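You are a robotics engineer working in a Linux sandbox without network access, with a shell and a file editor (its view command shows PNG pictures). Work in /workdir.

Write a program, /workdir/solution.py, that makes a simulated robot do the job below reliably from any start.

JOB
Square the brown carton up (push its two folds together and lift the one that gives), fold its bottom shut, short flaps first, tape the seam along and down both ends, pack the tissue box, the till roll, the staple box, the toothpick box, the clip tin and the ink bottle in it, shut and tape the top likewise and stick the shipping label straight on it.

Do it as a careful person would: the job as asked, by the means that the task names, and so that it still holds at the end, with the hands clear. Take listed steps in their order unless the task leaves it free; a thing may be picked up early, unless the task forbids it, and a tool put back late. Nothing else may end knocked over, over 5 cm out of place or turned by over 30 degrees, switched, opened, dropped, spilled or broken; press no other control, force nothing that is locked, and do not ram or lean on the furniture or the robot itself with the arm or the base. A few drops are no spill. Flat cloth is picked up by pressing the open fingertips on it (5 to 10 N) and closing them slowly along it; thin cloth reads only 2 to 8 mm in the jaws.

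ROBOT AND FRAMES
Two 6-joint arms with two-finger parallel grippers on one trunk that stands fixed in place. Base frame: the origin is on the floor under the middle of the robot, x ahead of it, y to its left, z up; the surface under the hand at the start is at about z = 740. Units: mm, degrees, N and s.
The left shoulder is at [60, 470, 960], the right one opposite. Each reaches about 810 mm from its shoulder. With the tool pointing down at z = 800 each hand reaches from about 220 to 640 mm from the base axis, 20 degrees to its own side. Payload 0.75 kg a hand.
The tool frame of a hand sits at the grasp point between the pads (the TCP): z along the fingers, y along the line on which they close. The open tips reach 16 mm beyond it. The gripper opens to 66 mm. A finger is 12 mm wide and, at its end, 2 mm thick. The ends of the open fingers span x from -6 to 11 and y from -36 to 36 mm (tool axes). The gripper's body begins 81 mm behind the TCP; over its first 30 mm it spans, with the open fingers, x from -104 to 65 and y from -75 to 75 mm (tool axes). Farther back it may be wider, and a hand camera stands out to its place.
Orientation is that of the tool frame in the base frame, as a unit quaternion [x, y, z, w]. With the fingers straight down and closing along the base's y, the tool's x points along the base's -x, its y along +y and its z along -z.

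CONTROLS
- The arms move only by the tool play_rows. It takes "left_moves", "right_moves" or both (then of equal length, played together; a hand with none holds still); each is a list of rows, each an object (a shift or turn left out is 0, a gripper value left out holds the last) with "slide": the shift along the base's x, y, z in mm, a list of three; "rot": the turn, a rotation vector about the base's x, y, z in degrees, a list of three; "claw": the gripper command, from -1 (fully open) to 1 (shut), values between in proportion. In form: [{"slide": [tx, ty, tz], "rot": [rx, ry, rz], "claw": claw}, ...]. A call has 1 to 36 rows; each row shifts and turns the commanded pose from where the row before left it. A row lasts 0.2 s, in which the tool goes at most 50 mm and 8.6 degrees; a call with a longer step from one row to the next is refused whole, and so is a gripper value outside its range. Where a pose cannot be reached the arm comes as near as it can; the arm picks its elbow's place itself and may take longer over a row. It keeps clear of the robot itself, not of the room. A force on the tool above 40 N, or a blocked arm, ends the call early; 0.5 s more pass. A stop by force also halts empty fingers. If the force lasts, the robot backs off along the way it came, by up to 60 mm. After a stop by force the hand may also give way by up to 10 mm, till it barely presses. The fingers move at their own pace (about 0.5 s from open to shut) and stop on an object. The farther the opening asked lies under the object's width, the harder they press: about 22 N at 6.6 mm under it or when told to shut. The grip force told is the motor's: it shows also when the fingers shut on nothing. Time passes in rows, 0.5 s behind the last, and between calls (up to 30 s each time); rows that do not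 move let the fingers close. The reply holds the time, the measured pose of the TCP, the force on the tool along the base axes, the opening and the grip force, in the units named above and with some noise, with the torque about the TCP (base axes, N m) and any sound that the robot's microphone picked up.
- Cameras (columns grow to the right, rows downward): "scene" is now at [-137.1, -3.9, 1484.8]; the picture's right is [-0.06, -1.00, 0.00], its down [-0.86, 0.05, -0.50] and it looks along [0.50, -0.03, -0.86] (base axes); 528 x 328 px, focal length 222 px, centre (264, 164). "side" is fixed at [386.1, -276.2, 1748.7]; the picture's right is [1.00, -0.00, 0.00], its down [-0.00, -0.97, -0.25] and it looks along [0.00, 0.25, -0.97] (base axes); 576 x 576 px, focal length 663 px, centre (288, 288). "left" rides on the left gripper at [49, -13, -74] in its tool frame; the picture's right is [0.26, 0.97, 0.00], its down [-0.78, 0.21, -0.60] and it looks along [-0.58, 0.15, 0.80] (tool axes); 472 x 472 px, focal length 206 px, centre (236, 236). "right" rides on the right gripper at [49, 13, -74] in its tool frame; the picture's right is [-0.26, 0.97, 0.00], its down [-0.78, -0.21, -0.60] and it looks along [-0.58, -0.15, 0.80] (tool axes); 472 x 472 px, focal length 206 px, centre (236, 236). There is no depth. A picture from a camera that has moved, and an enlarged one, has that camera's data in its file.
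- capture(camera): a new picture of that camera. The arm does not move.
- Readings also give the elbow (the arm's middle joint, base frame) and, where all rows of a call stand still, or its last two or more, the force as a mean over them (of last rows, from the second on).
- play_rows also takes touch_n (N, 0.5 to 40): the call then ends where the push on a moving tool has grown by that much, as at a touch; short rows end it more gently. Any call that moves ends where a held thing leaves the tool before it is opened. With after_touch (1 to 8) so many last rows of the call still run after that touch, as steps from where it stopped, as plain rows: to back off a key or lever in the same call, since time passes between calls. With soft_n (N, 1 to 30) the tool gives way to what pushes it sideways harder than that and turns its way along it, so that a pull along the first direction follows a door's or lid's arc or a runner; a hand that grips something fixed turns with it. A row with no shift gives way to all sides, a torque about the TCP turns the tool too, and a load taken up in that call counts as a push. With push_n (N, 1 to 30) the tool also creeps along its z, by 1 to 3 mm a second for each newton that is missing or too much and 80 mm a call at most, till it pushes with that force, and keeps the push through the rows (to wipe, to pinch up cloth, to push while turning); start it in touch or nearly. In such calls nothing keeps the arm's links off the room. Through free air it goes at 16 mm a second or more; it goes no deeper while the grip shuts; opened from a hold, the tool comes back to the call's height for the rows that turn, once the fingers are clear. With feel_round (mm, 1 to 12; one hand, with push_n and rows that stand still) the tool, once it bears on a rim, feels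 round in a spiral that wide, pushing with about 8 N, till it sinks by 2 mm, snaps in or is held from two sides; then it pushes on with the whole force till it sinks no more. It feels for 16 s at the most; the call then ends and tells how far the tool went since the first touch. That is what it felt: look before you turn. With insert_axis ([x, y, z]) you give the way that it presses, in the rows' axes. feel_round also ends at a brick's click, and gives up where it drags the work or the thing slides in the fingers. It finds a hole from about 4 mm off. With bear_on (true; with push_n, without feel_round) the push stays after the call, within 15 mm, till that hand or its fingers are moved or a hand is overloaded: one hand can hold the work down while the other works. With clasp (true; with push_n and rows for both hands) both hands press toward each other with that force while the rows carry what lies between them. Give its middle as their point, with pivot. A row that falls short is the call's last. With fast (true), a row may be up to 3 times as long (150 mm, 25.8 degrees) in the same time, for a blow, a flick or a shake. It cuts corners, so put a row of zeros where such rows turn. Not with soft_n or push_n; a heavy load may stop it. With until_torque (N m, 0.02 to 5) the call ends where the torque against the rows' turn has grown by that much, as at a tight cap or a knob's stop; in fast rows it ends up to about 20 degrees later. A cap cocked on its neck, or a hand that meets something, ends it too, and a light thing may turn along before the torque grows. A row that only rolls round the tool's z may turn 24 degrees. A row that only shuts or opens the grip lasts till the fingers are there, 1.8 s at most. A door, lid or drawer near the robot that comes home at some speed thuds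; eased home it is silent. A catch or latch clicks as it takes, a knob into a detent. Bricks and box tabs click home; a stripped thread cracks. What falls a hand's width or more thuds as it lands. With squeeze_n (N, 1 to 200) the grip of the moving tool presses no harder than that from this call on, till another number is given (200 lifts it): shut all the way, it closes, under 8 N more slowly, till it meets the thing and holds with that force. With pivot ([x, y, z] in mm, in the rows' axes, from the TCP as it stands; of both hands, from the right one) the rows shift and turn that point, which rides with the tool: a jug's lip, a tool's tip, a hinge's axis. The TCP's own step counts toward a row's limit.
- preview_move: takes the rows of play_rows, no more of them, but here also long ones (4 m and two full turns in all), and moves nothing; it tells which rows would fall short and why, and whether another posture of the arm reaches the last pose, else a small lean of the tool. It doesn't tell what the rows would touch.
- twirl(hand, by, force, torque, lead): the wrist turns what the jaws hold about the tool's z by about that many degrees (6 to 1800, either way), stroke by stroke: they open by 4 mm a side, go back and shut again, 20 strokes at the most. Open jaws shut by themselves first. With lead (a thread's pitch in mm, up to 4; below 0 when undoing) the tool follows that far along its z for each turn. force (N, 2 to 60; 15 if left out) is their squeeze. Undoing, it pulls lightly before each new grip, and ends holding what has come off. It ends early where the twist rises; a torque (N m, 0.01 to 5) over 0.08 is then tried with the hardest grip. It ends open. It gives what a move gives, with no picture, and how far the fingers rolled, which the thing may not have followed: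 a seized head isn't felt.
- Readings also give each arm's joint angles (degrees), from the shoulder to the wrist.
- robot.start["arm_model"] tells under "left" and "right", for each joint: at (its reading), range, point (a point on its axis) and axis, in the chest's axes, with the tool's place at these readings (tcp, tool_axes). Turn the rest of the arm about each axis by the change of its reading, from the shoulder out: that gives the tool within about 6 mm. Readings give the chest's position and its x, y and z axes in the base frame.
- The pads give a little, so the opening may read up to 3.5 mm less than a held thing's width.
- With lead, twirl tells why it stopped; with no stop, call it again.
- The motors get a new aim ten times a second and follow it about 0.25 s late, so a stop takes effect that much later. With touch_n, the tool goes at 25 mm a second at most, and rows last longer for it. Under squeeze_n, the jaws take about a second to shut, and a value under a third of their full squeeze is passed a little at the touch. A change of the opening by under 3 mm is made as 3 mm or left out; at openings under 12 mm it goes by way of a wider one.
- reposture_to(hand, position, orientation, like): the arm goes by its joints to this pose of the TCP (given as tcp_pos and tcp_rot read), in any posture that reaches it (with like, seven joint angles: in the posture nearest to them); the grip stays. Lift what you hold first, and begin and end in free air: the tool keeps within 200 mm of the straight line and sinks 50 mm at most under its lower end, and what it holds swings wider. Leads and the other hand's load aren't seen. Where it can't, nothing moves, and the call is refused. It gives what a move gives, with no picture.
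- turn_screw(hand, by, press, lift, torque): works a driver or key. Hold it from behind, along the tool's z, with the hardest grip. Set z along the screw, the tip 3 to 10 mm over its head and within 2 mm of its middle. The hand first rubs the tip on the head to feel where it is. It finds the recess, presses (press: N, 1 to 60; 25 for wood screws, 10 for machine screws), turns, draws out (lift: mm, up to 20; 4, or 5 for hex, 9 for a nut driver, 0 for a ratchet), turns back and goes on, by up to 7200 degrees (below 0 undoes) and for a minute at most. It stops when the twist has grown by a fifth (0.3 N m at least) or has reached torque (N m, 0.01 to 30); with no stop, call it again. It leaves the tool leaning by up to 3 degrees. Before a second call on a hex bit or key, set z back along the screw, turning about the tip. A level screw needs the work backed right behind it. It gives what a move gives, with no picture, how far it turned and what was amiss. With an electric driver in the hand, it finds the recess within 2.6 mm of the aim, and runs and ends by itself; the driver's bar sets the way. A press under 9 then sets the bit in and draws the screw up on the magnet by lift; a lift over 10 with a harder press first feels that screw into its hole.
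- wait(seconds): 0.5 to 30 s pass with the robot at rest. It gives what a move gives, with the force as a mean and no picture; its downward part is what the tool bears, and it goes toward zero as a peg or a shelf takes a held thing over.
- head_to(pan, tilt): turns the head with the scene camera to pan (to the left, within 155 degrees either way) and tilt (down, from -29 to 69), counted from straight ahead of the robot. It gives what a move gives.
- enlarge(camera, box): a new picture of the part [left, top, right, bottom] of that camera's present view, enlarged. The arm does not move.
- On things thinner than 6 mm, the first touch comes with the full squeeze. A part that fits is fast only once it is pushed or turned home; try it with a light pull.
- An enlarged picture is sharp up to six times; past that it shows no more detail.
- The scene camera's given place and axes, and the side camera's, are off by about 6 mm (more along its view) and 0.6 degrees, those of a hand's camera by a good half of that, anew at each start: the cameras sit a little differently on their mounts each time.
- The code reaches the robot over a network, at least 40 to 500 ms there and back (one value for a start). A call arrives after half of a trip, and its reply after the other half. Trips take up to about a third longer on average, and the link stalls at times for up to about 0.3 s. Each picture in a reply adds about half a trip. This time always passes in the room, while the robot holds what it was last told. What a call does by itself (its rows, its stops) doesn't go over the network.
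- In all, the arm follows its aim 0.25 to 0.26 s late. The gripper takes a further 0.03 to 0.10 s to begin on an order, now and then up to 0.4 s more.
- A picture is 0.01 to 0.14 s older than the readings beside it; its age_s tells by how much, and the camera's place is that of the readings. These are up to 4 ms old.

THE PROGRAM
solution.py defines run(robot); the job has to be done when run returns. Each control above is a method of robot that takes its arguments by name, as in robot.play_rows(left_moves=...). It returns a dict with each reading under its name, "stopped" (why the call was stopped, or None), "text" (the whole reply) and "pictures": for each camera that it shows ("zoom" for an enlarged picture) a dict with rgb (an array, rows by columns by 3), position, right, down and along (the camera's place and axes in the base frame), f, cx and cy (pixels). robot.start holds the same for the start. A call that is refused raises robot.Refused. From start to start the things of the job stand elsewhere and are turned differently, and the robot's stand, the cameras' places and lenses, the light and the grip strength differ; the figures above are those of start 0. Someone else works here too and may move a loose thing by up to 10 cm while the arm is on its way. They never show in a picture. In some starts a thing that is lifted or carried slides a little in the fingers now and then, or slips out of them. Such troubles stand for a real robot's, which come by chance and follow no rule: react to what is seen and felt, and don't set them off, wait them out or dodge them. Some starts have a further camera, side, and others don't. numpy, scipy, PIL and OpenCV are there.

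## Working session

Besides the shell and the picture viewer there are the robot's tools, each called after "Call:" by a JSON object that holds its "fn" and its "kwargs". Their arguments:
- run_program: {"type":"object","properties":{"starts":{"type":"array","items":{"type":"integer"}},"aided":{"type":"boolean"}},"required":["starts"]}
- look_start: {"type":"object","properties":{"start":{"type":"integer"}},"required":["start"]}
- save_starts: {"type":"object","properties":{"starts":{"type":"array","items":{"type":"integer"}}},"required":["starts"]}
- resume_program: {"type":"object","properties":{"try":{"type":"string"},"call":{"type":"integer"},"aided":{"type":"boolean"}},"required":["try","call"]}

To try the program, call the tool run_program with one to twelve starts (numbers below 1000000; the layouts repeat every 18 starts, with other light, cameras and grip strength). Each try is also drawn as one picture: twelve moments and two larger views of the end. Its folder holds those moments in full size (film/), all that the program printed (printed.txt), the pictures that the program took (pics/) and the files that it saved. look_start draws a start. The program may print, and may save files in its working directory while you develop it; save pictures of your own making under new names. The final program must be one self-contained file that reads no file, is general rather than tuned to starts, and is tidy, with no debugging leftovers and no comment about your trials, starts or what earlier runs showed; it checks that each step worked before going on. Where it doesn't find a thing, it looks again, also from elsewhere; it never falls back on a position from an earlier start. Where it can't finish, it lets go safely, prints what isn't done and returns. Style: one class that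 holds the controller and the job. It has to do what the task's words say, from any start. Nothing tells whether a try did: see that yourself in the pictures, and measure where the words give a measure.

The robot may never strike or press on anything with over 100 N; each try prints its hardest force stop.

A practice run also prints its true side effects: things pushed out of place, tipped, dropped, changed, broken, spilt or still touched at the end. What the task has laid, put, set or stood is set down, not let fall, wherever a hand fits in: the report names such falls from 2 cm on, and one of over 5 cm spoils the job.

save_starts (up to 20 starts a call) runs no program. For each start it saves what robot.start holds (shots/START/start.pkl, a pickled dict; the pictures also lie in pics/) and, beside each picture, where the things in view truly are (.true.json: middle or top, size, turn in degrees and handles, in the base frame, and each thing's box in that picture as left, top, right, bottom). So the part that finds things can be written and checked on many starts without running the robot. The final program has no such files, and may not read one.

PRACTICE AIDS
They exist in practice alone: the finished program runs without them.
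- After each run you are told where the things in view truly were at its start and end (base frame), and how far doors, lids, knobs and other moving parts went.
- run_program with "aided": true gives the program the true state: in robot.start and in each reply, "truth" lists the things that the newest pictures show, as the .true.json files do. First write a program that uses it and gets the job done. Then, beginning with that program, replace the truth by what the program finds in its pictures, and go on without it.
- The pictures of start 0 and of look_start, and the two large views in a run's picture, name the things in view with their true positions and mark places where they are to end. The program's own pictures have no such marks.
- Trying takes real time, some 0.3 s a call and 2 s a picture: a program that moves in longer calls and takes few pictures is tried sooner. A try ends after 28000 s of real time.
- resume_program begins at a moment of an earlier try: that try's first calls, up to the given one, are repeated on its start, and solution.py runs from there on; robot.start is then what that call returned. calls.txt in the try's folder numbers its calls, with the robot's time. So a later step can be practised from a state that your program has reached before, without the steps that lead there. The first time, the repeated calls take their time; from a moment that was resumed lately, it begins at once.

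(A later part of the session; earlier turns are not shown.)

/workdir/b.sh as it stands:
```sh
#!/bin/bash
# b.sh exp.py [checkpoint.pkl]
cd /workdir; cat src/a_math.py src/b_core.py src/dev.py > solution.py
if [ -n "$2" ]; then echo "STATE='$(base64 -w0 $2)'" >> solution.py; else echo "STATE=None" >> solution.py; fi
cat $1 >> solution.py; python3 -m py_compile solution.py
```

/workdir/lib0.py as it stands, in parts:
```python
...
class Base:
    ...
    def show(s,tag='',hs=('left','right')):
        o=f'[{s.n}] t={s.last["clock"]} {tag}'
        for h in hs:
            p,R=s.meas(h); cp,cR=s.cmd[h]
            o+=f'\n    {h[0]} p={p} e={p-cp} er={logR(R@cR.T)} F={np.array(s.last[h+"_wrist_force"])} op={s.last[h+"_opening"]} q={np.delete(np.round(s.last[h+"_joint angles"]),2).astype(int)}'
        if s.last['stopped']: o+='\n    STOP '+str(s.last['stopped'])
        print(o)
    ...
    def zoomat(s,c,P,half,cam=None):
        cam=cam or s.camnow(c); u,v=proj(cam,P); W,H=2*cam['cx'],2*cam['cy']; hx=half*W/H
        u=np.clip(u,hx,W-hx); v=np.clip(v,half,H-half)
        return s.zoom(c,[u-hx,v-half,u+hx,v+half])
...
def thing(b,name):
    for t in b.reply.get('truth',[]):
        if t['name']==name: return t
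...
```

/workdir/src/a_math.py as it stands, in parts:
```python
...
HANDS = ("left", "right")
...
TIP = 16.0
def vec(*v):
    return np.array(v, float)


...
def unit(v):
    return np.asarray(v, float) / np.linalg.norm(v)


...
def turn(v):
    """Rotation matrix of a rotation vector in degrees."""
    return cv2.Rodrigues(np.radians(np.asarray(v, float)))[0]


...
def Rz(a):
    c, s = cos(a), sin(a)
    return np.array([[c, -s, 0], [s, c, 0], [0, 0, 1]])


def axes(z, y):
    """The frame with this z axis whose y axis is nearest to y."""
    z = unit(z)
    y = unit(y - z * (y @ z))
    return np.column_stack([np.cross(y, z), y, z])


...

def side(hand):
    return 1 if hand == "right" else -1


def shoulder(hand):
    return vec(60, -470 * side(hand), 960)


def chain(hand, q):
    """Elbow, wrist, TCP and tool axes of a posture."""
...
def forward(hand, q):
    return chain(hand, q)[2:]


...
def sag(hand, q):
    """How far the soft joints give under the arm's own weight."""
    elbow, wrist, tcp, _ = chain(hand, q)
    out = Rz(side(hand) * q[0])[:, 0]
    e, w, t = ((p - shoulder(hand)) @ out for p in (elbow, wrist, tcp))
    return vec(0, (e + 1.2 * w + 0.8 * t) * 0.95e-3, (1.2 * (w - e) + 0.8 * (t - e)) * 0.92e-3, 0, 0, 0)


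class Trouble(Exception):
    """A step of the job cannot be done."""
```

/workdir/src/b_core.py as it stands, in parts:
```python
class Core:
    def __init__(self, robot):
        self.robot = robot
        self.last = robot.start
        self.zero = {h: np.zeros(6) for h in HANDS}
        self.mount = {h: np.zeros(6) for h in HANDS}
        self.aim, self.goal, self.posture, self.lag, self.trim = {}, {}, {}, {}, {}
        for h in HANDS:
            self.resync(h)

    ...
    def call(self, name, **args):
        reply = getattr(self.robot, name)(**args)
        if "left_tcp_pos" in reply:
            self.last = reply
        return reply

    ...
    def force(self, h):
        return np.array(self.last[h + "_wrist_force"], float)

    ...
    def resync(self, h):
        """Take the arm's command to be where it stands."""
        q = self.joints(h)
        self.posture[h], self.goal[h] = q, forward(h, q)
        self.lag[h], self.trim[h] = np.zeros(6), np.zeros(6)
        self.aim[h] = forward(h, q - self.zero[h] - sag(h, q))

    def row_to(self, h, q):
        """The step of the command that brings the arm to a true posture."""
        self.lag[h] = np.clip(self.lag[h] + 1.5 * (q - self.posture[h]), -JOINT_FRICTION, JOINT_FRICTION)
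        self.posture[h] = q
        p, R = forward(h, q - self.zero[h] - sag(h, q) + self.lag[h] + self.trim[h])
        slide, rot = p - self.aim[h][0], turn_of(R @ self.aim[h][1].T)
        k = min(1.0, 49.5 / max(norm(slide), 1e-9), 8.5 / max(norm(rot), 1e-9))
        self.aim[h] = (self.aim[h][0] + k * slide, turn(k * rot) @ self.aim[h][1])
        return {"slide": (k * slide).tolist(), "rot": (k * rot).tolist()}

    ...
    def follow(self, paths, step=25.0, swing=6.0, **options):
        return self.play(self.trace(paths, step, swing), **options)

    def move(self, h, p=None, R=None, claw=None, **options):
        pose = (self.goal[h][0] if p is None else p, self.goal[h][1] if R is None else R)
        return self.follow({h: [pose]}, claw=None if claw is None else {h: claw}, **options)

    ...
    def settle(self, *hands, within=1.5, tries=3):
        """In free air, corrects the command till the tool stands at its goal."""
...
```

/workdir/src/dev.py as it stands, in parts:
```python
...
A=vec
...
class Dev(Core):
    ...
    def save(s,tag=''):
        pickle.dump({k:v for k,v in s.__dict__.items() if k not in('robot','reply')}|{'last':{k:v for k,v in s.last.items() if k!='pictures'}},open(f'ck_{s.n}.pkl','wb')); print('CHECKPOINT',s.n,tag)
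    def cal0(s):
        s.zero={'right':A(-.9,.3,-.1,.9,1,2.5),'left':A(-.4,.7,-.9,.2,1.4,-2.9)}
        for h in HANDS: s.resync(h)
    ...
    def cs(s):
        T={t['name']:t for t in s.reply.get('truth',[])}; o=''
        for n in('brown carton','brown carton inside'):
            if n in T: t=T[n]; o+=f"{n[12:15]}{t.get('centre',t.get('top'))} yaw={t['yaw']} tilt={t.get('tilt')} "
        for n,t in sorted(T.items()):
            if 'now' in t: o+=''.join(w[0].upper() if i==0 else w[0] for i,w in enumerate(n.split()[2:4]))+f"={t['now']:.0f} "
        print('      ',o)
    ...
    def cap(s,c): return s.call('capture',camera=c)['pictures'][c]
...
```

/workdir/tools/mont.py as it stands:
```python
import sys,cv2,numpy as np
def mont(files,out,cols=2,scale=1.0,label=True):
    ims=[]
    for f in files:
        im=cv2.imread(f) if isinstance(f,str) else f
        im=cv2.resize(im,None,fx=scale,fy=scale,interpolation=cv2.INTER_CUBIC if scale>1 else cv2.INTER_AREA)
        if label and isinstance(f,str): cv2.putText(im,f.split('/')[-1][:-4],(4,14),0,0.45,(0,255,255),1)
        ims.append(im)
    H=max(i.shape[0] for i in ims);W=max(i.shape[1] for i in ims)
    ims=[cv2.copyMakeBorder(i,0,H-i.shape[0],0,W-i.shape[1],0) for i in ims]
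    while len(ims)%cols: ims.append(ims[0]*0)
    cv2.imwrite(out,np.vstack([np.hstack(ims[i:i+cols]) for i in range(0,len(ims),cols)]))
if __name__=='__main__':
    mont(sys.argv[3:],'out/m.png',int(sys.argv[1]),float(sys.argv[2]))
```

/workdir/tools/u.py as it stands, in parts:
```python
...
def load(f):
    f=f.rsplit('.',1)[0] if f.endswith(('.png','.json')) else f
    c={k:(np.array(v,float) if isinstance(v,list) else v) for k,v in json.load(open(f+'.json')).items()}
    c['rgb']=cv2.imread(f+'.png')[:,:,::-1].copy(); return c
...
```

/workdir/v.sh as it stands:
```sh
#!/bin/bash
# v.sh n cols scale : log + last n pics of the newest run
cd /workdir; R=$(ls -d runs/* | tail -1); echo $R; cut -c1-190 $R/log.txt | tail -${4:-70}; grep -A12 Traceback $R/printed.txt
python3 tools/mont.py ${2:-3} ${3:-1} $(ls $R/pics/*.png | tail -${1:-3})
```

```bash
cd /workdir; python3 - <<'E'
import re
s=open('src/a_math.py').read()
s=s.replace('''

def side(hand)''','''JOINT_STIFFNESS = vec(70, 215, 190, 25, 70, 10) * 1000 * math.pi / 180


def side(hand)''',1).replace("0.28)\nJOINT_ST","0.28)\nJOINT_ST")
s=s.replace('''class Trouble''','''def wind_up(hand, q, force, point):
    """How far the joints' commands must lead for a point of the tool to exert a force."""
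    g = side(hand)
    elbow, wrist, tcp, R = chain(hand, q)
    across = Rz(g * q[0])[:, 1]
    fore = unit(wrist - elbow)
    pivots = np.array([shoulder(hand), shoulder(hand), elbow, wrist, wrist, wrist])
    spins = np.array([g * Z, across, across, g * fore, turn(g * q[3] * fore) @ across, g * R[:, 2]])
    return np.cross(spins, tcp + R @ point - pivots) @ force / JOINT_STIFFNESS


class Trouble''')
open('src/a_math.py','w').write(s)
s=open('src/b_core.py').read()
s=s.replace("self.lag, self.trim = {}, {}, {}, {}, {}","self.lag, self.trim, self.push = {}, {}, {}, {}, {}, {}")
s=s.replace("        self.lag[h], self.trim[h] = np.zeros(6), np.zeros(6)\n","        self.lag[h], self.trim[h], self.push[h] = np.zeros(6), np.zeros(6), np.zeros(3)\n")
s=s.replace("        p, R = forward(h, q - self.zero[h] - sag(h, q) + self.lag[h] + self.trim[h])","        lead = self.lag[h] + self.trim[h] + wind_up(h, q, self.push[h], self.point[h]) + wind_up(h, q, *self.load[h])\n        p, R = forward(h, q - self.zero[h] - sag(h, q) + lead)")
s=s.replace("        self.aim, self.goal","        self.point = {h: vec(0, 0, TIP) for h in HANDS}\n        self.load = {h: (np.zeros(3), np.zeros(3)) for h in HANDS}\n        self.aim, self.goal")
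open('src/b_core.py','w').write(s)
E
grep -n -B2 -A3 "^JOINT_STIFF" src/a_math.py
cat > e.py <<'E'
def run(robot):
    b=Dev(robot); b.cal0()
    t=b.thing('brown carton'); O=A(*t['centre'][:2],740); C=Rz(t['yaw']); u,v=C[:,0],C[:,1]
    W=lambda a,c,z: O+C@A(a,c,z)
    RL=axes(-Z+.1*u,v); RR=axes(-Z,-v)
    tip=lambda R,p:(p-R[:,2]*TIP,R)
    b.call('head_to',pan=-5,tilt=50)
    b.follow({'left':[tip(RL,W(-120,0,160)),tip(RL,W(-120,0,14))],'right':[tip(RR,W(282,0,160)),tip(RR,W(282,0,14))]},step=40,swing=7.5); b.settle(*HANDS); b.show()
    b.follow({'left':[tip(RL,W(-115,0,-2))],'right':[tip(RR,W(278,0,3))]}); b.show(); b.cs()
    b.move('right',*tip(RR,W(266,0,3))); b.show(); b.cs(); b.save()
    for F in (5,10,15,20,24,28):
        b.push={'left':u*F-Z*3,'right':-u*F+Z*1}
        b.follow({h:[b.goal[h]] for h in HANDS},hold=1); b.show(f'F={F}'); b.cs()
        if b.last['stopped']: break
    b.zoomat('scene',O+u*80,150); b.cs(); b.cap('right'); b.cap('left'); b.save()
E
./b.sh e.py
```

```text
83-JOINT_RANGE = np.array([[-175, 175], [-104, 70], [2, 178], [-175, 175], [-105, 126], [-175, 175]], float)
84-JOINT_FRICTION = vec(0.22, 0.55, 0.42, 0.3, 0.14, 0.28)
85:JOINT_STIFFNESS = vec(70, 215, 190, 25, 70, 10) * 1000 * math.pi / 180
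86-
87-
88-def side(hand):
```

Call:
{"fn": "run_program", "kwargs": {"starts": [0], "aided": true}}

```text
start 0: the program ran to its end; ended at 18 s after 15 calls; force stops 0; side effects: tc carton left is still touched; tc carton back is still touched; picture: runs/012_start0/film.png
truly, at the start (base frame, mm): brown carton middle [420.0, -77.0, 742.0], turned -102.0 degrees; tissue box middle [375.0, 215.0, 768.0], turned 78.0 degrees; brown carton inside top [376.0, -68.0, 823.0], turned -102.0 degrees; till roll middle [528.0, 184.0, 776.0], turned -12.0 degrees; staple box middle [355.0, 120.0, 761.0], turned 78.0 degrees; toothpick box middle [508.0, 88.0, 763.0], turned 78.0 degrees; clip tin middle [432.0, 104.0, 762.0], turned -12.0 degrees; ink bottle middle [451.0, 199.0, 779.0], turned -12.0 degrees; shipping label middle [474.0, 312.0, 823.0], turned -12.0 degrees; goods board middle [458.0, 233.0, 744.0], turned -12.0 degrees; label feeder middle [479.0, 337.0, 785.0], turned -12.0 degrees; brown carton left bottom flap middle [340.0, -34.0, 748.0], turned to 0.0 degrees (shut 90.0, open 0.0); brown carton front bottom flap middle [331.0, -58.0, 742.0], turned to 0.0 degrees (shut 90.0, open 0.0); brown carton back bottom flap middle [297.0, -214.0, 751.0], turned to 0.0 degrees (shut 90.0, open 0.0); brown carton left wall middle [425.0, -52.0, 748.0], turned to 2.0 degrees (shut 90.0, open 0.0); brown carton back wall middle [386.0, -233.0, 751.0], turned to 178.0 degrees (shut 90.0, open 0.0)
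truly, at the end (base frame, mm): brown carton middle [421.0, -71.0, 742.0], turned -102.0 degrees; tissue box middle [375.0, 215.0, 768.0], turned 78.0 degrees; brown carton inside top [377.0, -62.0, 824.0], turned -102.0 degrees; till roll middle [528.0, 184.0, 776.0], turned -12.0 degrees; staple box middle [355.0, 120.0, 761.0], turned 78.0 degrees; toothpick box middle [508.0, 88.0, 763.0], turned 78.0 degrees; clip tin middle [432.0, 104.0, 762.0], turned -12.0 degrees; ink bottle middle [451.0, 199.0, 779.0], turned -12.0 degrees; shipping label middle [474.0, 312.0, 823.0], turned -12.0 degrees; brown carton left wall middle [426.0, -46.0, 749.0], turned to 2.0 degrees (shut 90.0, open 0.0); brown carton right wall middle [382.0, -252.0, 744.0], turned to 2.0 degrees (shut 90.0, open 0.0); brown carton back wall middle [388.0, -227.0, 751.0], turned to 178.0 degrees (shut 90.0, open 0.0); brown carton right top flap middle [468.0, -270.0, 744.0], turned to 0.1 degrees (shut 90.0, open 0.0); brown carton left top flap middle [512.0, -65.0, 749.0], turned to 0.0 degrees (shut 90.0, open 0.0); brown carton left bottom flap middle [341.0, -28.0, 749.0], turned to 0.0 degrees (shut 90.0, open 0.0); brown carton right bottom flap middle [297.0, -234.0, 744.0], turned to -0.0 degrees (shut 90.0, open 0.0)
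truly, parts that move: brown carton left bottom flap turns from 90 (shut) to 0 (open) degrees: 0 at the start, 0 to 0 on the way, 0 at the end; brown carton front bottom flap turns from 90 (shut) to 0 (open) degrees: 0 at the start, 0 to 0 on the way, 0 at the end; brown carton back bottom flap turns from 90 (shut) to 0 (open) degrees: 0 at the start, 0 to 0 on the way, 0 at the end; brown carton left wall turns from 90 (shut) to 0 (open) degrees: 2 at the start, 2 to 2 on the way, 2 at the end; brown carton back wall turns from 90 (shut) to 0 (open) degrees: 178 at the start, 178 to 178 on the way, 178 at the end; brown carton left top flap turns from 90 (shut) to 0 (open) degrees: 0 at the start, 0 to 0 on the way, 0 at the end; brown carton back top flap turns from 90 (shut) to 0 (open) degrees: 0 at the start, 0 to 0 on the way, 0 at the end; brown carton right bottom flap turns from 90 (shut) to 0 (open) degrees: -0 at the start, -0 to -0 on the way, -0 at the end
```

```bash
cd /workdir; ./v.sh 3 3 1
```

```text
runs/012_start0
[5]  | l e=[-2.3  0.9 -1.1] r=0.3 F=[ 2 -2 -5] op=66 | r e=[0.8 0.3 0.4] r=0.4 F=[ 6  2 -5] op=66
[6]  | l e=[1.3 0.5 6.2] r=0.7 F=[-9 11  3] op=66 | r e=[1.2 0.9 0.6] r=0.4 F=[-5 -3  3] op=66
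       [420.0, -77.0, 742.0] yaw=-102.0 tilt=0  in[376.0, -68.0, 823.0] yaw=-102.0 tilt=None Bt=0 Bw=178 Lb=0 Lt=0 Lw=2 
[7]  | l e=[ 1.3 -0.6  6.6] r=0.7 F=[-9 12  3] op=66 | r e=[1.8 0.1 0.7] r=0.6 F=[-6 -6  2] op=66
       [421.0, -71.0, 742.0] yaw=-102.0 tilt=0  in[377.0, -62.0, 824.0] yaw=-102.0 tilt=None Bt=0 Bw=178 Lb=0 Lt=0 Lw=2 
CHECKPOINT 7 
[8] F=5 | l e=[-0.4 -0.7  4.2] r=0.8 F=[4 5 5] op=66 | r e=[1.4 0.5 0.7] r=0.3 F=[ -6 -10   0] op=66
       [421.0, -71.0, 742.0] yaw=-102.0 tilt=0  in[377.0, -61.0, 824.0] yaw=-102.0 tilt=None Bt=0 Bw=178 Lb=0 Lt=0 Lw=2 
[9] F=10 | l e=[-0.1 -0.9  4.3] r=1.0 F=[-9 26  6] op=66 | r e=[2.  0.3 1. ] r=0.4 F=[ -9 -17   3] op=66
       [421.0, -71.0, 742.0] yaw=-102.0 tilt=0  in[377.0, -61.0, 824.0] yaw=-102.0 tilt=None Bt=0 Bw=178 Lb=0 Lt=0 Lw=2 
[10] F=15 | l e=[-0.1 -1.2  4.5] r=1.6 F=[ 6 19  5] op=66 | r e=[2.3 0.4 1.6] r=0.5 F=[-10 -23   4] op=66
       [421.0, -71.0, 742.0] yaw=-102.0 tilt=0  in[377.0, -61.0, 824.0] yaw=-102.0 tilt=None Bt=0 Bw=178 Lb=0 Lt=0 Lw=2 
   STOP stopped in row 2 (left hand): the arm was blocked (hand on something outside); the commanded pose is now the measured one
[11] F=20 | l e=[0. 0. 0.] r=0.0 F=[-9  8  2] op=66 | r e=[0. 0. 0.] r=0.0 F=[2 0 0] op=66
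       [420.0, -71.0, 742.0] yaw=-102.0 tilt=0  in[377.0, -62.0, 824.0] yaw=-102.0 tilt=None Bt=0 Bw=178 Lb=0 Lt=0 Lw=2 
       [421.0, -71.0, 742.0] yaw=-102.0 tilt=0  in[377.0, -62.0, 824.0] yaw=-102.0 tilt=None Bw=178 Lb=0 Lt=0 Lw=2 Rb=-0 
CHECKPOINT 15 
```

View /workdir/out/m.png

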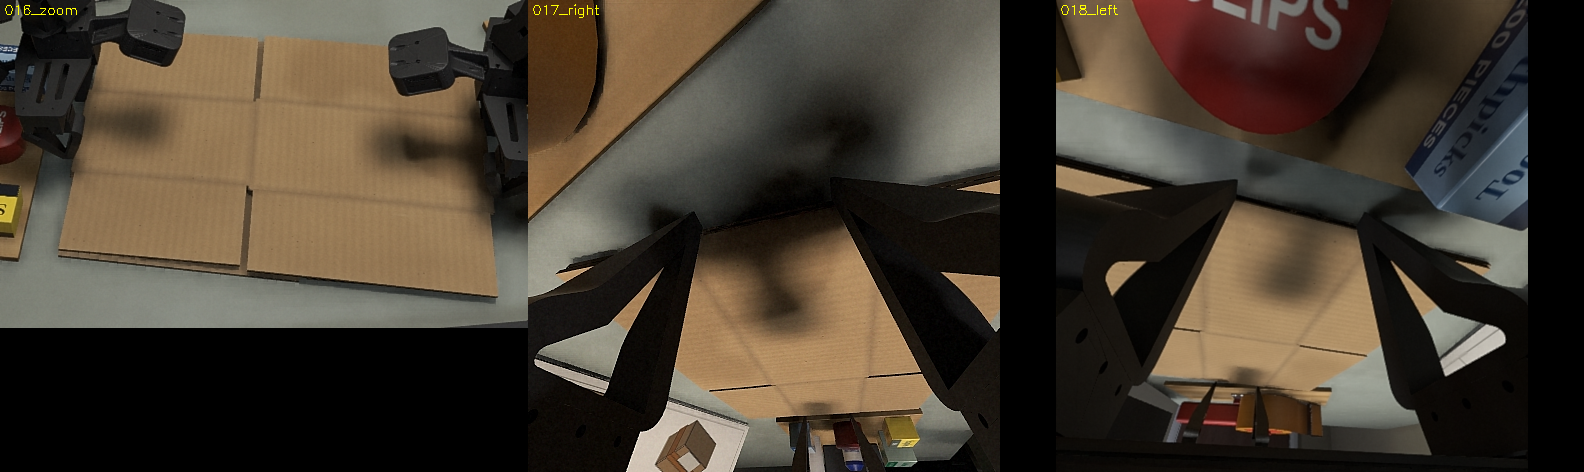

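```bash
cd /workdir && ls && cat src/a_math.py && cat src/b_core.py && cat src/dev.py && cat e.py && cat b.sh v.sh
```

```text
__pycache__
b.sh
e.py
kin.py
lib0.py
out
pics
runs
shots
solution.py
src
start0
tools
v.sh
import math

import cv2
import numpy as np
from scipy.ndimage import gaussian_filter1d, map_coordinates
from scipy.optimize import least_squares
from scipy.spatial.transform import Rotation

HANDS = ("left", "right")
TABLE = 740.0
TIP = 16.0


def vec(*v):
    return np.array(v, float)


X, Y, Z = np.eye(3)
DOWN = np.diag([-1.0, 1.0, -1.0])


def norm(v):
    return float(np.linalg.norm(v))


def unit(v):
    return np.asarray(v, float) / np.linalg.norm(v)


def cos(a):
    return math.cos(math.radians(a))


def sin(a):
    return math.sin(math.radians(a))


def heading(v):
    return math.degrees(math.atan2(v[1], v[0]))


def wrap(a, period=360.0):
    return (a + period / 2) % period - period / 2


def turn(v):
    """Rotation matrix of a rotation vector in degrees."""
    return cv2.Rodrigues(np.radians(np.asarray(v, float)))[0]


def turn_of(R):
    return np.degrees(Rotation.from_matrix(R).as_rotvec())


def Rx(a):
    c, s = cos(a), sin(a)
    return np.array([[1, 0, 0], [0, c, -s], [0, s, c]])


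def Ry(a):
    c, s = cos(a), sin(a)
    return np.array([[c, 0, s], [0, 1, 0], [-s, 0, c]])


def Rz(a):
    c, s = cos(a), sin(a)
    return np.array([[c, -s, 0], [s, c, 0], [0, 0, 1]])


def axes(z, y):
    """The frame with this z axis whose y axis is nearest to y."""
    z = unit(z)
    y = unit(y - z * (y @ z))
    return np.column_stack([np.cross(y, z), y, z])


# Arm kinematics. A posture is the six moving joints in degrees.

UPPER = math.hypot(60, 300)
UPPER_BEND = math.degrees(math.atan2(60, 300))
FORE = 300.0
PALM = 199.7
JOINT_RANGE = np.array([[-175, 175], [-104, 70], [2, 178], [-175, 175], [-105, 126], [-175, 175]], float)
JOINT_FRICTION = vec(0.22, 0.55, 0.42, 0.3, 0.14, 0.28)
JOINT_STIFFNESS = vec(70, 215, 190, 25, 70, 10) * 1000 * math.pi / 180


def side(hand):
    return 1 if hand == "right" else -1


def shoulder(hand):
    return vec(60, -470 * side(hand), 960)


def chain(hand, q):
    """Elbow, wrist, TCP and tool axes of a posture."""
    g = side(hand)
    waist = Rz(g * q[0])
    elbow = shoulder(hand) + waist @ Ry(q[1]) @ vec(60, 0, 300)
    fore = waist @ Ry(q[1] + q[2] - 90)
    wrist = elbow + fore[:, 0] * FORE
    R = fore @ Rx(g * q[3]) @ Ry(q[4]) @ Rx(g * q[5]) @ Ry(90)
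    return elbow, wrist, wrist + R[:, 2] * PALM, R


def forward(hand, q):
    return chain(hand, q)[2:]


def inverse(hand, p, R, near=None):
    """The posture for a tool pose (the one nearest to near), or None out of reach."""
    g = side(hand)
    d = p - R[:, 2] * PALM - shoulder(hand)
    span = norm(d)
    if not 20 < span < UPPER + FORE - 0.5:
        return None
    lift = math.degrees(math.acos((UPPER ** 2 + span ** 2 - FORE ** 2) / (2 * UPPER * span)))
    bend = 180 - math.degrees(math.acos((UPPER ** 2 + FORE ** 2 - span ** 2) / (2 * UPPER * FORE)))
    q1 = math.degrees(math.atan2(math.hypot(d[0], d[1]), d[2])) - lift - UPPER_BEND
    q2 = bend + UPPER_BEND
    M = (Rz(heading(d)) @ Ry(q1 + q2 - 90)).T @ R @ Ry(-90)
    q = vec(g * heading(d), q1, q2, g * heading((-M[2, 0], M[1, 0])),
            math.degrees(math.acos(max(-1, min(1, M[0, 0])))), g * heading((M[0, 2], M[0, 1])))
    if near is None:
        return q
    both = [q, q * (1, 1, 1, 1, -1, 1) + (0, 0, 0, 180, 0, 180)]
    return min((near + wrap(c - near) for c in both), key=lambda c: np.abs(c - near).sum())


def margin(q):
    """Degrees that are left to the nearest joint limit."""
    return -99.0 if q is None else float(min((q - JOINT_RANGE[:, 0]).min(), (JOINT_RANGE[:, 1] - q).min()))


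def sag(hand, q):
    """How far the soft joints give under the arm's own weight."""
    elbow, wrist, tcp, _ = chain(hand, q)
    out = Rz(side(hand) * q[0])[:, 0]
    e, w, t = ((p - shoulder(hand)) @ out for p in (elbow, wrist, tcp))
    return vec(0, (e + 1.2 * w + 0.8 * t) * 0.95e-3, (1.2 * (w - e) + 0.8 * (t - e)) * 0.92e-3, 0, 0, 0)


def wind_up(hand, q, force, point):
    """How far the joints' commands must lead for a point of the tool to exert a force."""
    g = side(hand)
    elbow, wrist, tcp, R = chain(hand, q)
    across = Rz(g * q[0])[:, 1]
    fore = unit(wrist - elbow)
    pivots = np.array([shoulder(hand), shoulder(hand), elbow, wrist, wrist, wrist])
    spins = np.array([g * Z, across, across, g * fore, turn(g * q[3] * fore) @ across, g * R[:, 2]])
    return np.cross(spins, tcp + R @ point - pivots) @ force / JOINT_STIFFNESS


class Trouble(Exception):
    """A step of the job cannot be done."""
class Core:
    def __init__(self, robot):
        self.robot = robot
        self.last = robot.start
        self.zero = {h: np.zeros(6) for h in HANDS}
        self.mount = {h: np.zeros(6) for h in HANDS}
        self.point = {h: vec(0, 0, TIP) for h in HANDS}
        self.load = {h: (np.zeros(3), np.zeros(3)) for h in HANDS}
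        self.aim, self.goal, self.posture, self.lag, self.trim, self.push = {}, {}, {}, {}, {}, {}
        for h in HANDS:
            self.resync(h)

    # ---- motion ----

    def call(self, name, **args):
        reply = getattr(self.robot, name)(**args)
        if "left_tcp_pos" in reply:
            self.last = reply
        return reply

    def joints(self, h):
        """The true posture: the readings put right by the calibration."""
        return np.delete(np.array(self.last[h + "_joint angles"], float), 2) + self.zero[h]

    def pose(self, h):
        return forward(h, self.joints(h))

    def force(self, h):
        return np.array(self.last[h + "_wrist_force"], float)

    def opening(self, h):
        return float(self.last[h + "_opening"])

    def resync(self, h):
        """Take the arm's command to be where it stands."""
        q = self.joints(h)
        self.posture[h], self.goal[h] = q, forward(h, q)
        self.lag[h], self.trim[h], self.push[h] = np.zeros(6), np.zeros(6), np.zeros(3)
        self.aim[h] = forward(h, q - self.zero[h] - sag(h, q))

    def row_to(self, h, q):
        """The step of the command that brings the arm to a true posture."""
        self.lag[h] = np.clip(self.lag[h] + 1.5 * (q - self.posture[h]), -JOINT_FRICTION, JOINT_FRICTION)
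        self.posture[h] = q
        lead = self.lag[h] + self.trim[h] + wind_up(h, q, self.push[h], self.point[h]) + wind_up(h, q, *self.load[h])
        p, R = forward(h, q - self.zero[h] - sag(h, q) + lead)
        slide, rot = p - self.aim[h][0], turn_of(R @ self.aim[h][1].T)
        k = min(1.0, 49.5 / max(norm(slide), 1e-9), 8.5 / max(norm(rot), 1e-9))
        self.aim[h] = (self.aim[h][0] + k * slide, turn(k * rot) @ self.aim[h][1])
        return {"slide": (k * slide).tolist(), "rot": (k * rot).tolist()}

    def play(self, postures, claw=None, hold=0, **options):
        """Runs through lists of postures, one a row; tells why it was stopped, if it was."""
        count = len(next(iter(postures.values())))
        postures = {h: list(qs) + [qs[-1]] * hold for h, qs in postures.items()}
        for first in range(0, count + hold, 36):
            rows = {h: [self.row_to(h, q) for q in qs[first:first + 36]] for h, qs in postures.items()}
            for h, value in (claw or {}).items():
                rows[h][0]["claw"] = value
            reply = self.call("play_rows", **{h + "_moves": r for h, r in rows.items()}, **options)
            if reply["stopped"]:
                for h in postures:
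                    self.resync(h)
                return reply["stopped"]
        for h in postures:
            self.goal[h] = forward(h, self.posture[h])
        return None

    def trace(self, paths, step=25.0, swing=6.0):
        """Postures along straight lines through lists of tool poses."""
        at = {h: self.goal[h] for h in paths}
        out = {h: [self.posture[h]] for h in paths}
        for poses in zip(*paths.values()):
            legs = {h: (p - at[h][0], turn_of(R @ at[h][1].T)) for h, (p, R) in zip(paths, poses)}
            n = math.ceil(max(1e-3, *(max(norm(d) / step, norm(r) / swing) for d, r in legs.values())))
            for h, (d, r) in legs.items():
                for k in range(1, n + 1):
                    q = inverse(h, at[h][0] + d * k / n, turn(r * k / n) @ at[h][1], out[h][-1])
                    if margin(q) < -1:
                        raise Trouble(f"the {h} arm does not reach {np.round(at[h][0] + d * k / n)}")
                    out[h].append(q)
            at = dict(zip(paths, poses))
        return {h: qs[1:] for h, qs in out.items()}

    def follow(self, paths, step=25.0, swing=6.0, **options):
        return self.play(self.trace(paths, step, swing), **options)

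    def move(self, h, p=None, R=None, claw=None, **options):
        pose = (self.goal[h][0] if p is None else p, self.goal[h][1] if R is None else R)
        return self.follow({h: [pose]}, claw=None if claw is None else {h: claw}, **options)

    def shift(self, h, d, **options):
        return self.move(h, self.goal[h][0] + d, **options)

    def grip(self, h, opening, **options):
        """Sets the jaws to an opening in mm."""
        self.play({h: [self.posture[h]]}, claw={h: 1 - 2 * min(opening, 66) / 66}, hold=2, **options)
        return self.opening(h)

    def settle(self, *hands, within=1.5, tries=3):
        """In free air, corrects the command till the tool stands at its goal."""
        for _ in range(tries):
            off = [h for h in hands if norm(self.pose(h)[0] - self.goal[h][0]) > within]
            if not off:
                break
            for h in off:
                miss = self.posture[h] - self.joints(h)
                lag = np.where(np.abs(miss) > 0.12, 0.8 * np.sign(miss) * JOINT_FRICTION, self.lag[h])
                self.trim[h] = np.clip(self.trim[h] + 0.8 * miss, -6, 6)
                self.lag[h] = lag
            self.play({h: [self.posture[h]] for h in off})

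    def swing_to(self, targets, **options):
        """Takes arms through free air to postures, by their joints."""
        n = 1
        for h, q in targets.items():
            way = [forward(h, self.posture[h] + (q - self.posture[h]) * k / 8) for k in range(9)]
            for (p0, R0), (p1, R1) in zip(way, way[1:]):
                n = max(n, math.ceil(8 * max(norm(p1 - p0) / 40, norm(turn_of(R1 @ R0.T)) / 7.5)))
        return self.play({h: [self.posture[h] + (q - self.posture[h]) * k / n for k in range(1, n + 1)]
                          for h, q in targets.items()}, **options)
import builtins, pickle, base64, json
np.set_printoptions(precision=1,suppress=True,linewidth=200)
_log=open('log.txt','w')
def print(*a,**k): builtins.print(*a,file=_log,flush=True,**k)
A=vec
def proj(c,P):
    d=np.asarray(P,float)-c['position']; z=d@np.asarray(c['along'])
    return np.stack([c['cx']+c['f']*(d@np.asarray(c['right']))/z,c['cy']+c['f']*(d@np.asarray(c['down']))/z],-1)
class Dev(Core):
    n=0
    def __init__(s,robot,state=None):
        s.reply=robot.start; super().__init__(robot); s.known={}
        if state: s.__dict__.update(pickle.loads(base64.b64decode(state)))
    def call(s,name,**k):
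        r=super().call(name,**k); s.n+=1; s.reply=r
        if r.get('stopped'): print('   STOP',r['stopped'])
        if 'sound' in r.get('text',''): print('   SOUND',[l for l in r['text'].split('\n') if 'sound' in l])
        for t in r.get('truth',[]): s.known[t['name']]=t
        return r
    def save(s,tag=''):
        pickle.dump({k:v for k,v in s.__dict__.items() if k not in('robot','reply')}|{'last':{k:v for k,v in s.last.items() if k!='pictures'}},open(f'ck_{s.n}.pkl','wb')); print('CHECKPOINT',s.n,tag)
    def cal0(s):
        s.zero={'right':A(-.9,.3,-.1,.9,1,2.5),'left':A(-.4,.7,-.9,.2,1.4,-2.9)}
        for h in HANDS: s.resync(h)
    def show(s,tag='',hs=HANDS):
        o=f'[{s.n}] {tag}'
        for h in hs:
            p,R=s.pose(h); gp,gR=s.goal[h]
            o+=f' | {h[0]} e={p-gp} r={norm(turn_of(R@gR.T)):.1f} F={s.force(h).round().astype(int)} op={s.opening(h):.0f}'
        print(o)
    def thing(s,name):
        for t in s.reply.get('truth',[]):
            if t['name']==name: return t
        return s.known.get(name)
    def cs(s):
        T={t['name']:t for t in s.reply.get('truth',[])}; o=''
        for n in('brown carton','brown carton inside'):
            if n in T: t=T[n]; o+=f"{n[12:15]}{t.get('centre',t.get('top'))} yaw={t['yaw']} tilt={t.get('tilt')} "
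        for n,t in sorted(T.items()):
            if 'now' in t: o+=''.join(w[0].upper() if i==0 else w[0] for i,w in enumerate(n.split()[2:4]))+f"={t['now']:.0f} "
        print('      ',o)
    def gs(s):
        t=s.thing('red tape gun'); print('       gun',t and {k:v for k,v in t.items() if k not in('name','box')})
    def cap(s,c): return s.call('capture',camera=c)['pictures'][c]
    def zoom(s,c,box): return s.call('enlarge',camera=c,box=[int(b) for b in box])['pictures']['zoom']
    def camnow(s,h):
        p,R=s.pose(h); g=side(h)
        return dict(position=p+R@A(49,13*g,-74),right=R@unit([-.26*g,.97,0]),down=R@unit([-.78,-.21*g,-.6]),along=R@unit([-.58,-.15*g,.8]),f=205.5,cx=236,cy=236)
    def zoomat(s,c,P,mm):
        if c in HANDS: cam=s.camnow(c)
        else:
            key=(c,tuple(np.round(np.array(s.last['head pan, tilt'])/2))) if c=='scene' else c
            if key not in s.known: s.known[key]={k:v for k,v in s.cap(c).items() if k!='rgb'}
            cam=s.known[key]
        u,v=proj(cam,P); W,H=2*cam['cx'],2*cam['cy']; half=min(H/2,cam['f']*mm/((P-cam['position'])@cam['along'])); hx=half*W/H
        u=np.clip(u,hx,W-hx); v=np.clip(v,half,H-half)
        return s.zoom(c,[u-hx,v-half,u+hx,v+half])
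def run(robot):
    b=Dev(robot); b.cal0()
    t=b.thing('brown carton'); O=A(*t['centre'][:2],740); C=Rz(t['yaw']); u,v=C[:,0],C[:,1]
    W=lambda a,c,z: O+C@A(a,c,z)
    RL=axes(-Z+.1*u,v); RR=axes(-Z,-v)
    tip=lambda R,p:(p-R[:,2]*TIP,R)
    b.call('head_to',pan=-5,tilt=50)
    b.follow({'left':[tip(RL,W(-120,0,160)),tip(RL,W(-120,0,14))],'right':[tip(RR,W(282,0,160)),tip(RR,W(282,0,14))]},step=40,swing=7.5); b.settle(*HANDS); b.show()
    b.follow({'left':[tip(RL,W(-115,0,-2))],'right':[tip(RR,W(278,0,3))]}); b.show(); b.cs()
    b.move('right',*tip(RR,W(266,0,3))); b.show(); b.cs(); b.save()
    for F in (5,10,15,20,24,28):
        b.push={'left':u*F-Z*3,'right':-u*F+Z*1}
        b.follow({h:[b.goal[h]] for h in HANDS},hold=1); b.show(f'F={F}'); b.cs()
        if b.last['stopped']: break
    b.zoomat('scene',O+u*80,150); b.cs(); b.cap('right'); b.cap('left'); b.save()
#!/bin/bash
# b.sh exp.py [checkpoint.pkl]
cd /workdir; cat src/a_math.py src/b_core.py src/dev.py > solution.py
if [ -n "$2" ]; then echo "STATE='$(base64 -w0 $2)'" >> solution.py; else echo "STATE=None" >> solution.py; fi
cat $1 >> solution.py; python3 -m py_compile solution.py
#!/bin/bash
# v.sh n cols scale : log + last n pics of the newest run
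cd /workdir; R=$(ls -d runs/* | tail -1); echo $R; cut -c1-190 $R/log.txt | tail -${4:-70}; grep -A12 Traceback $R/printed.txt
python3 tools/mont.py ${2:-3} ${3:-1} $(ls $R/pics/*.png | tail -${1:-3})
```

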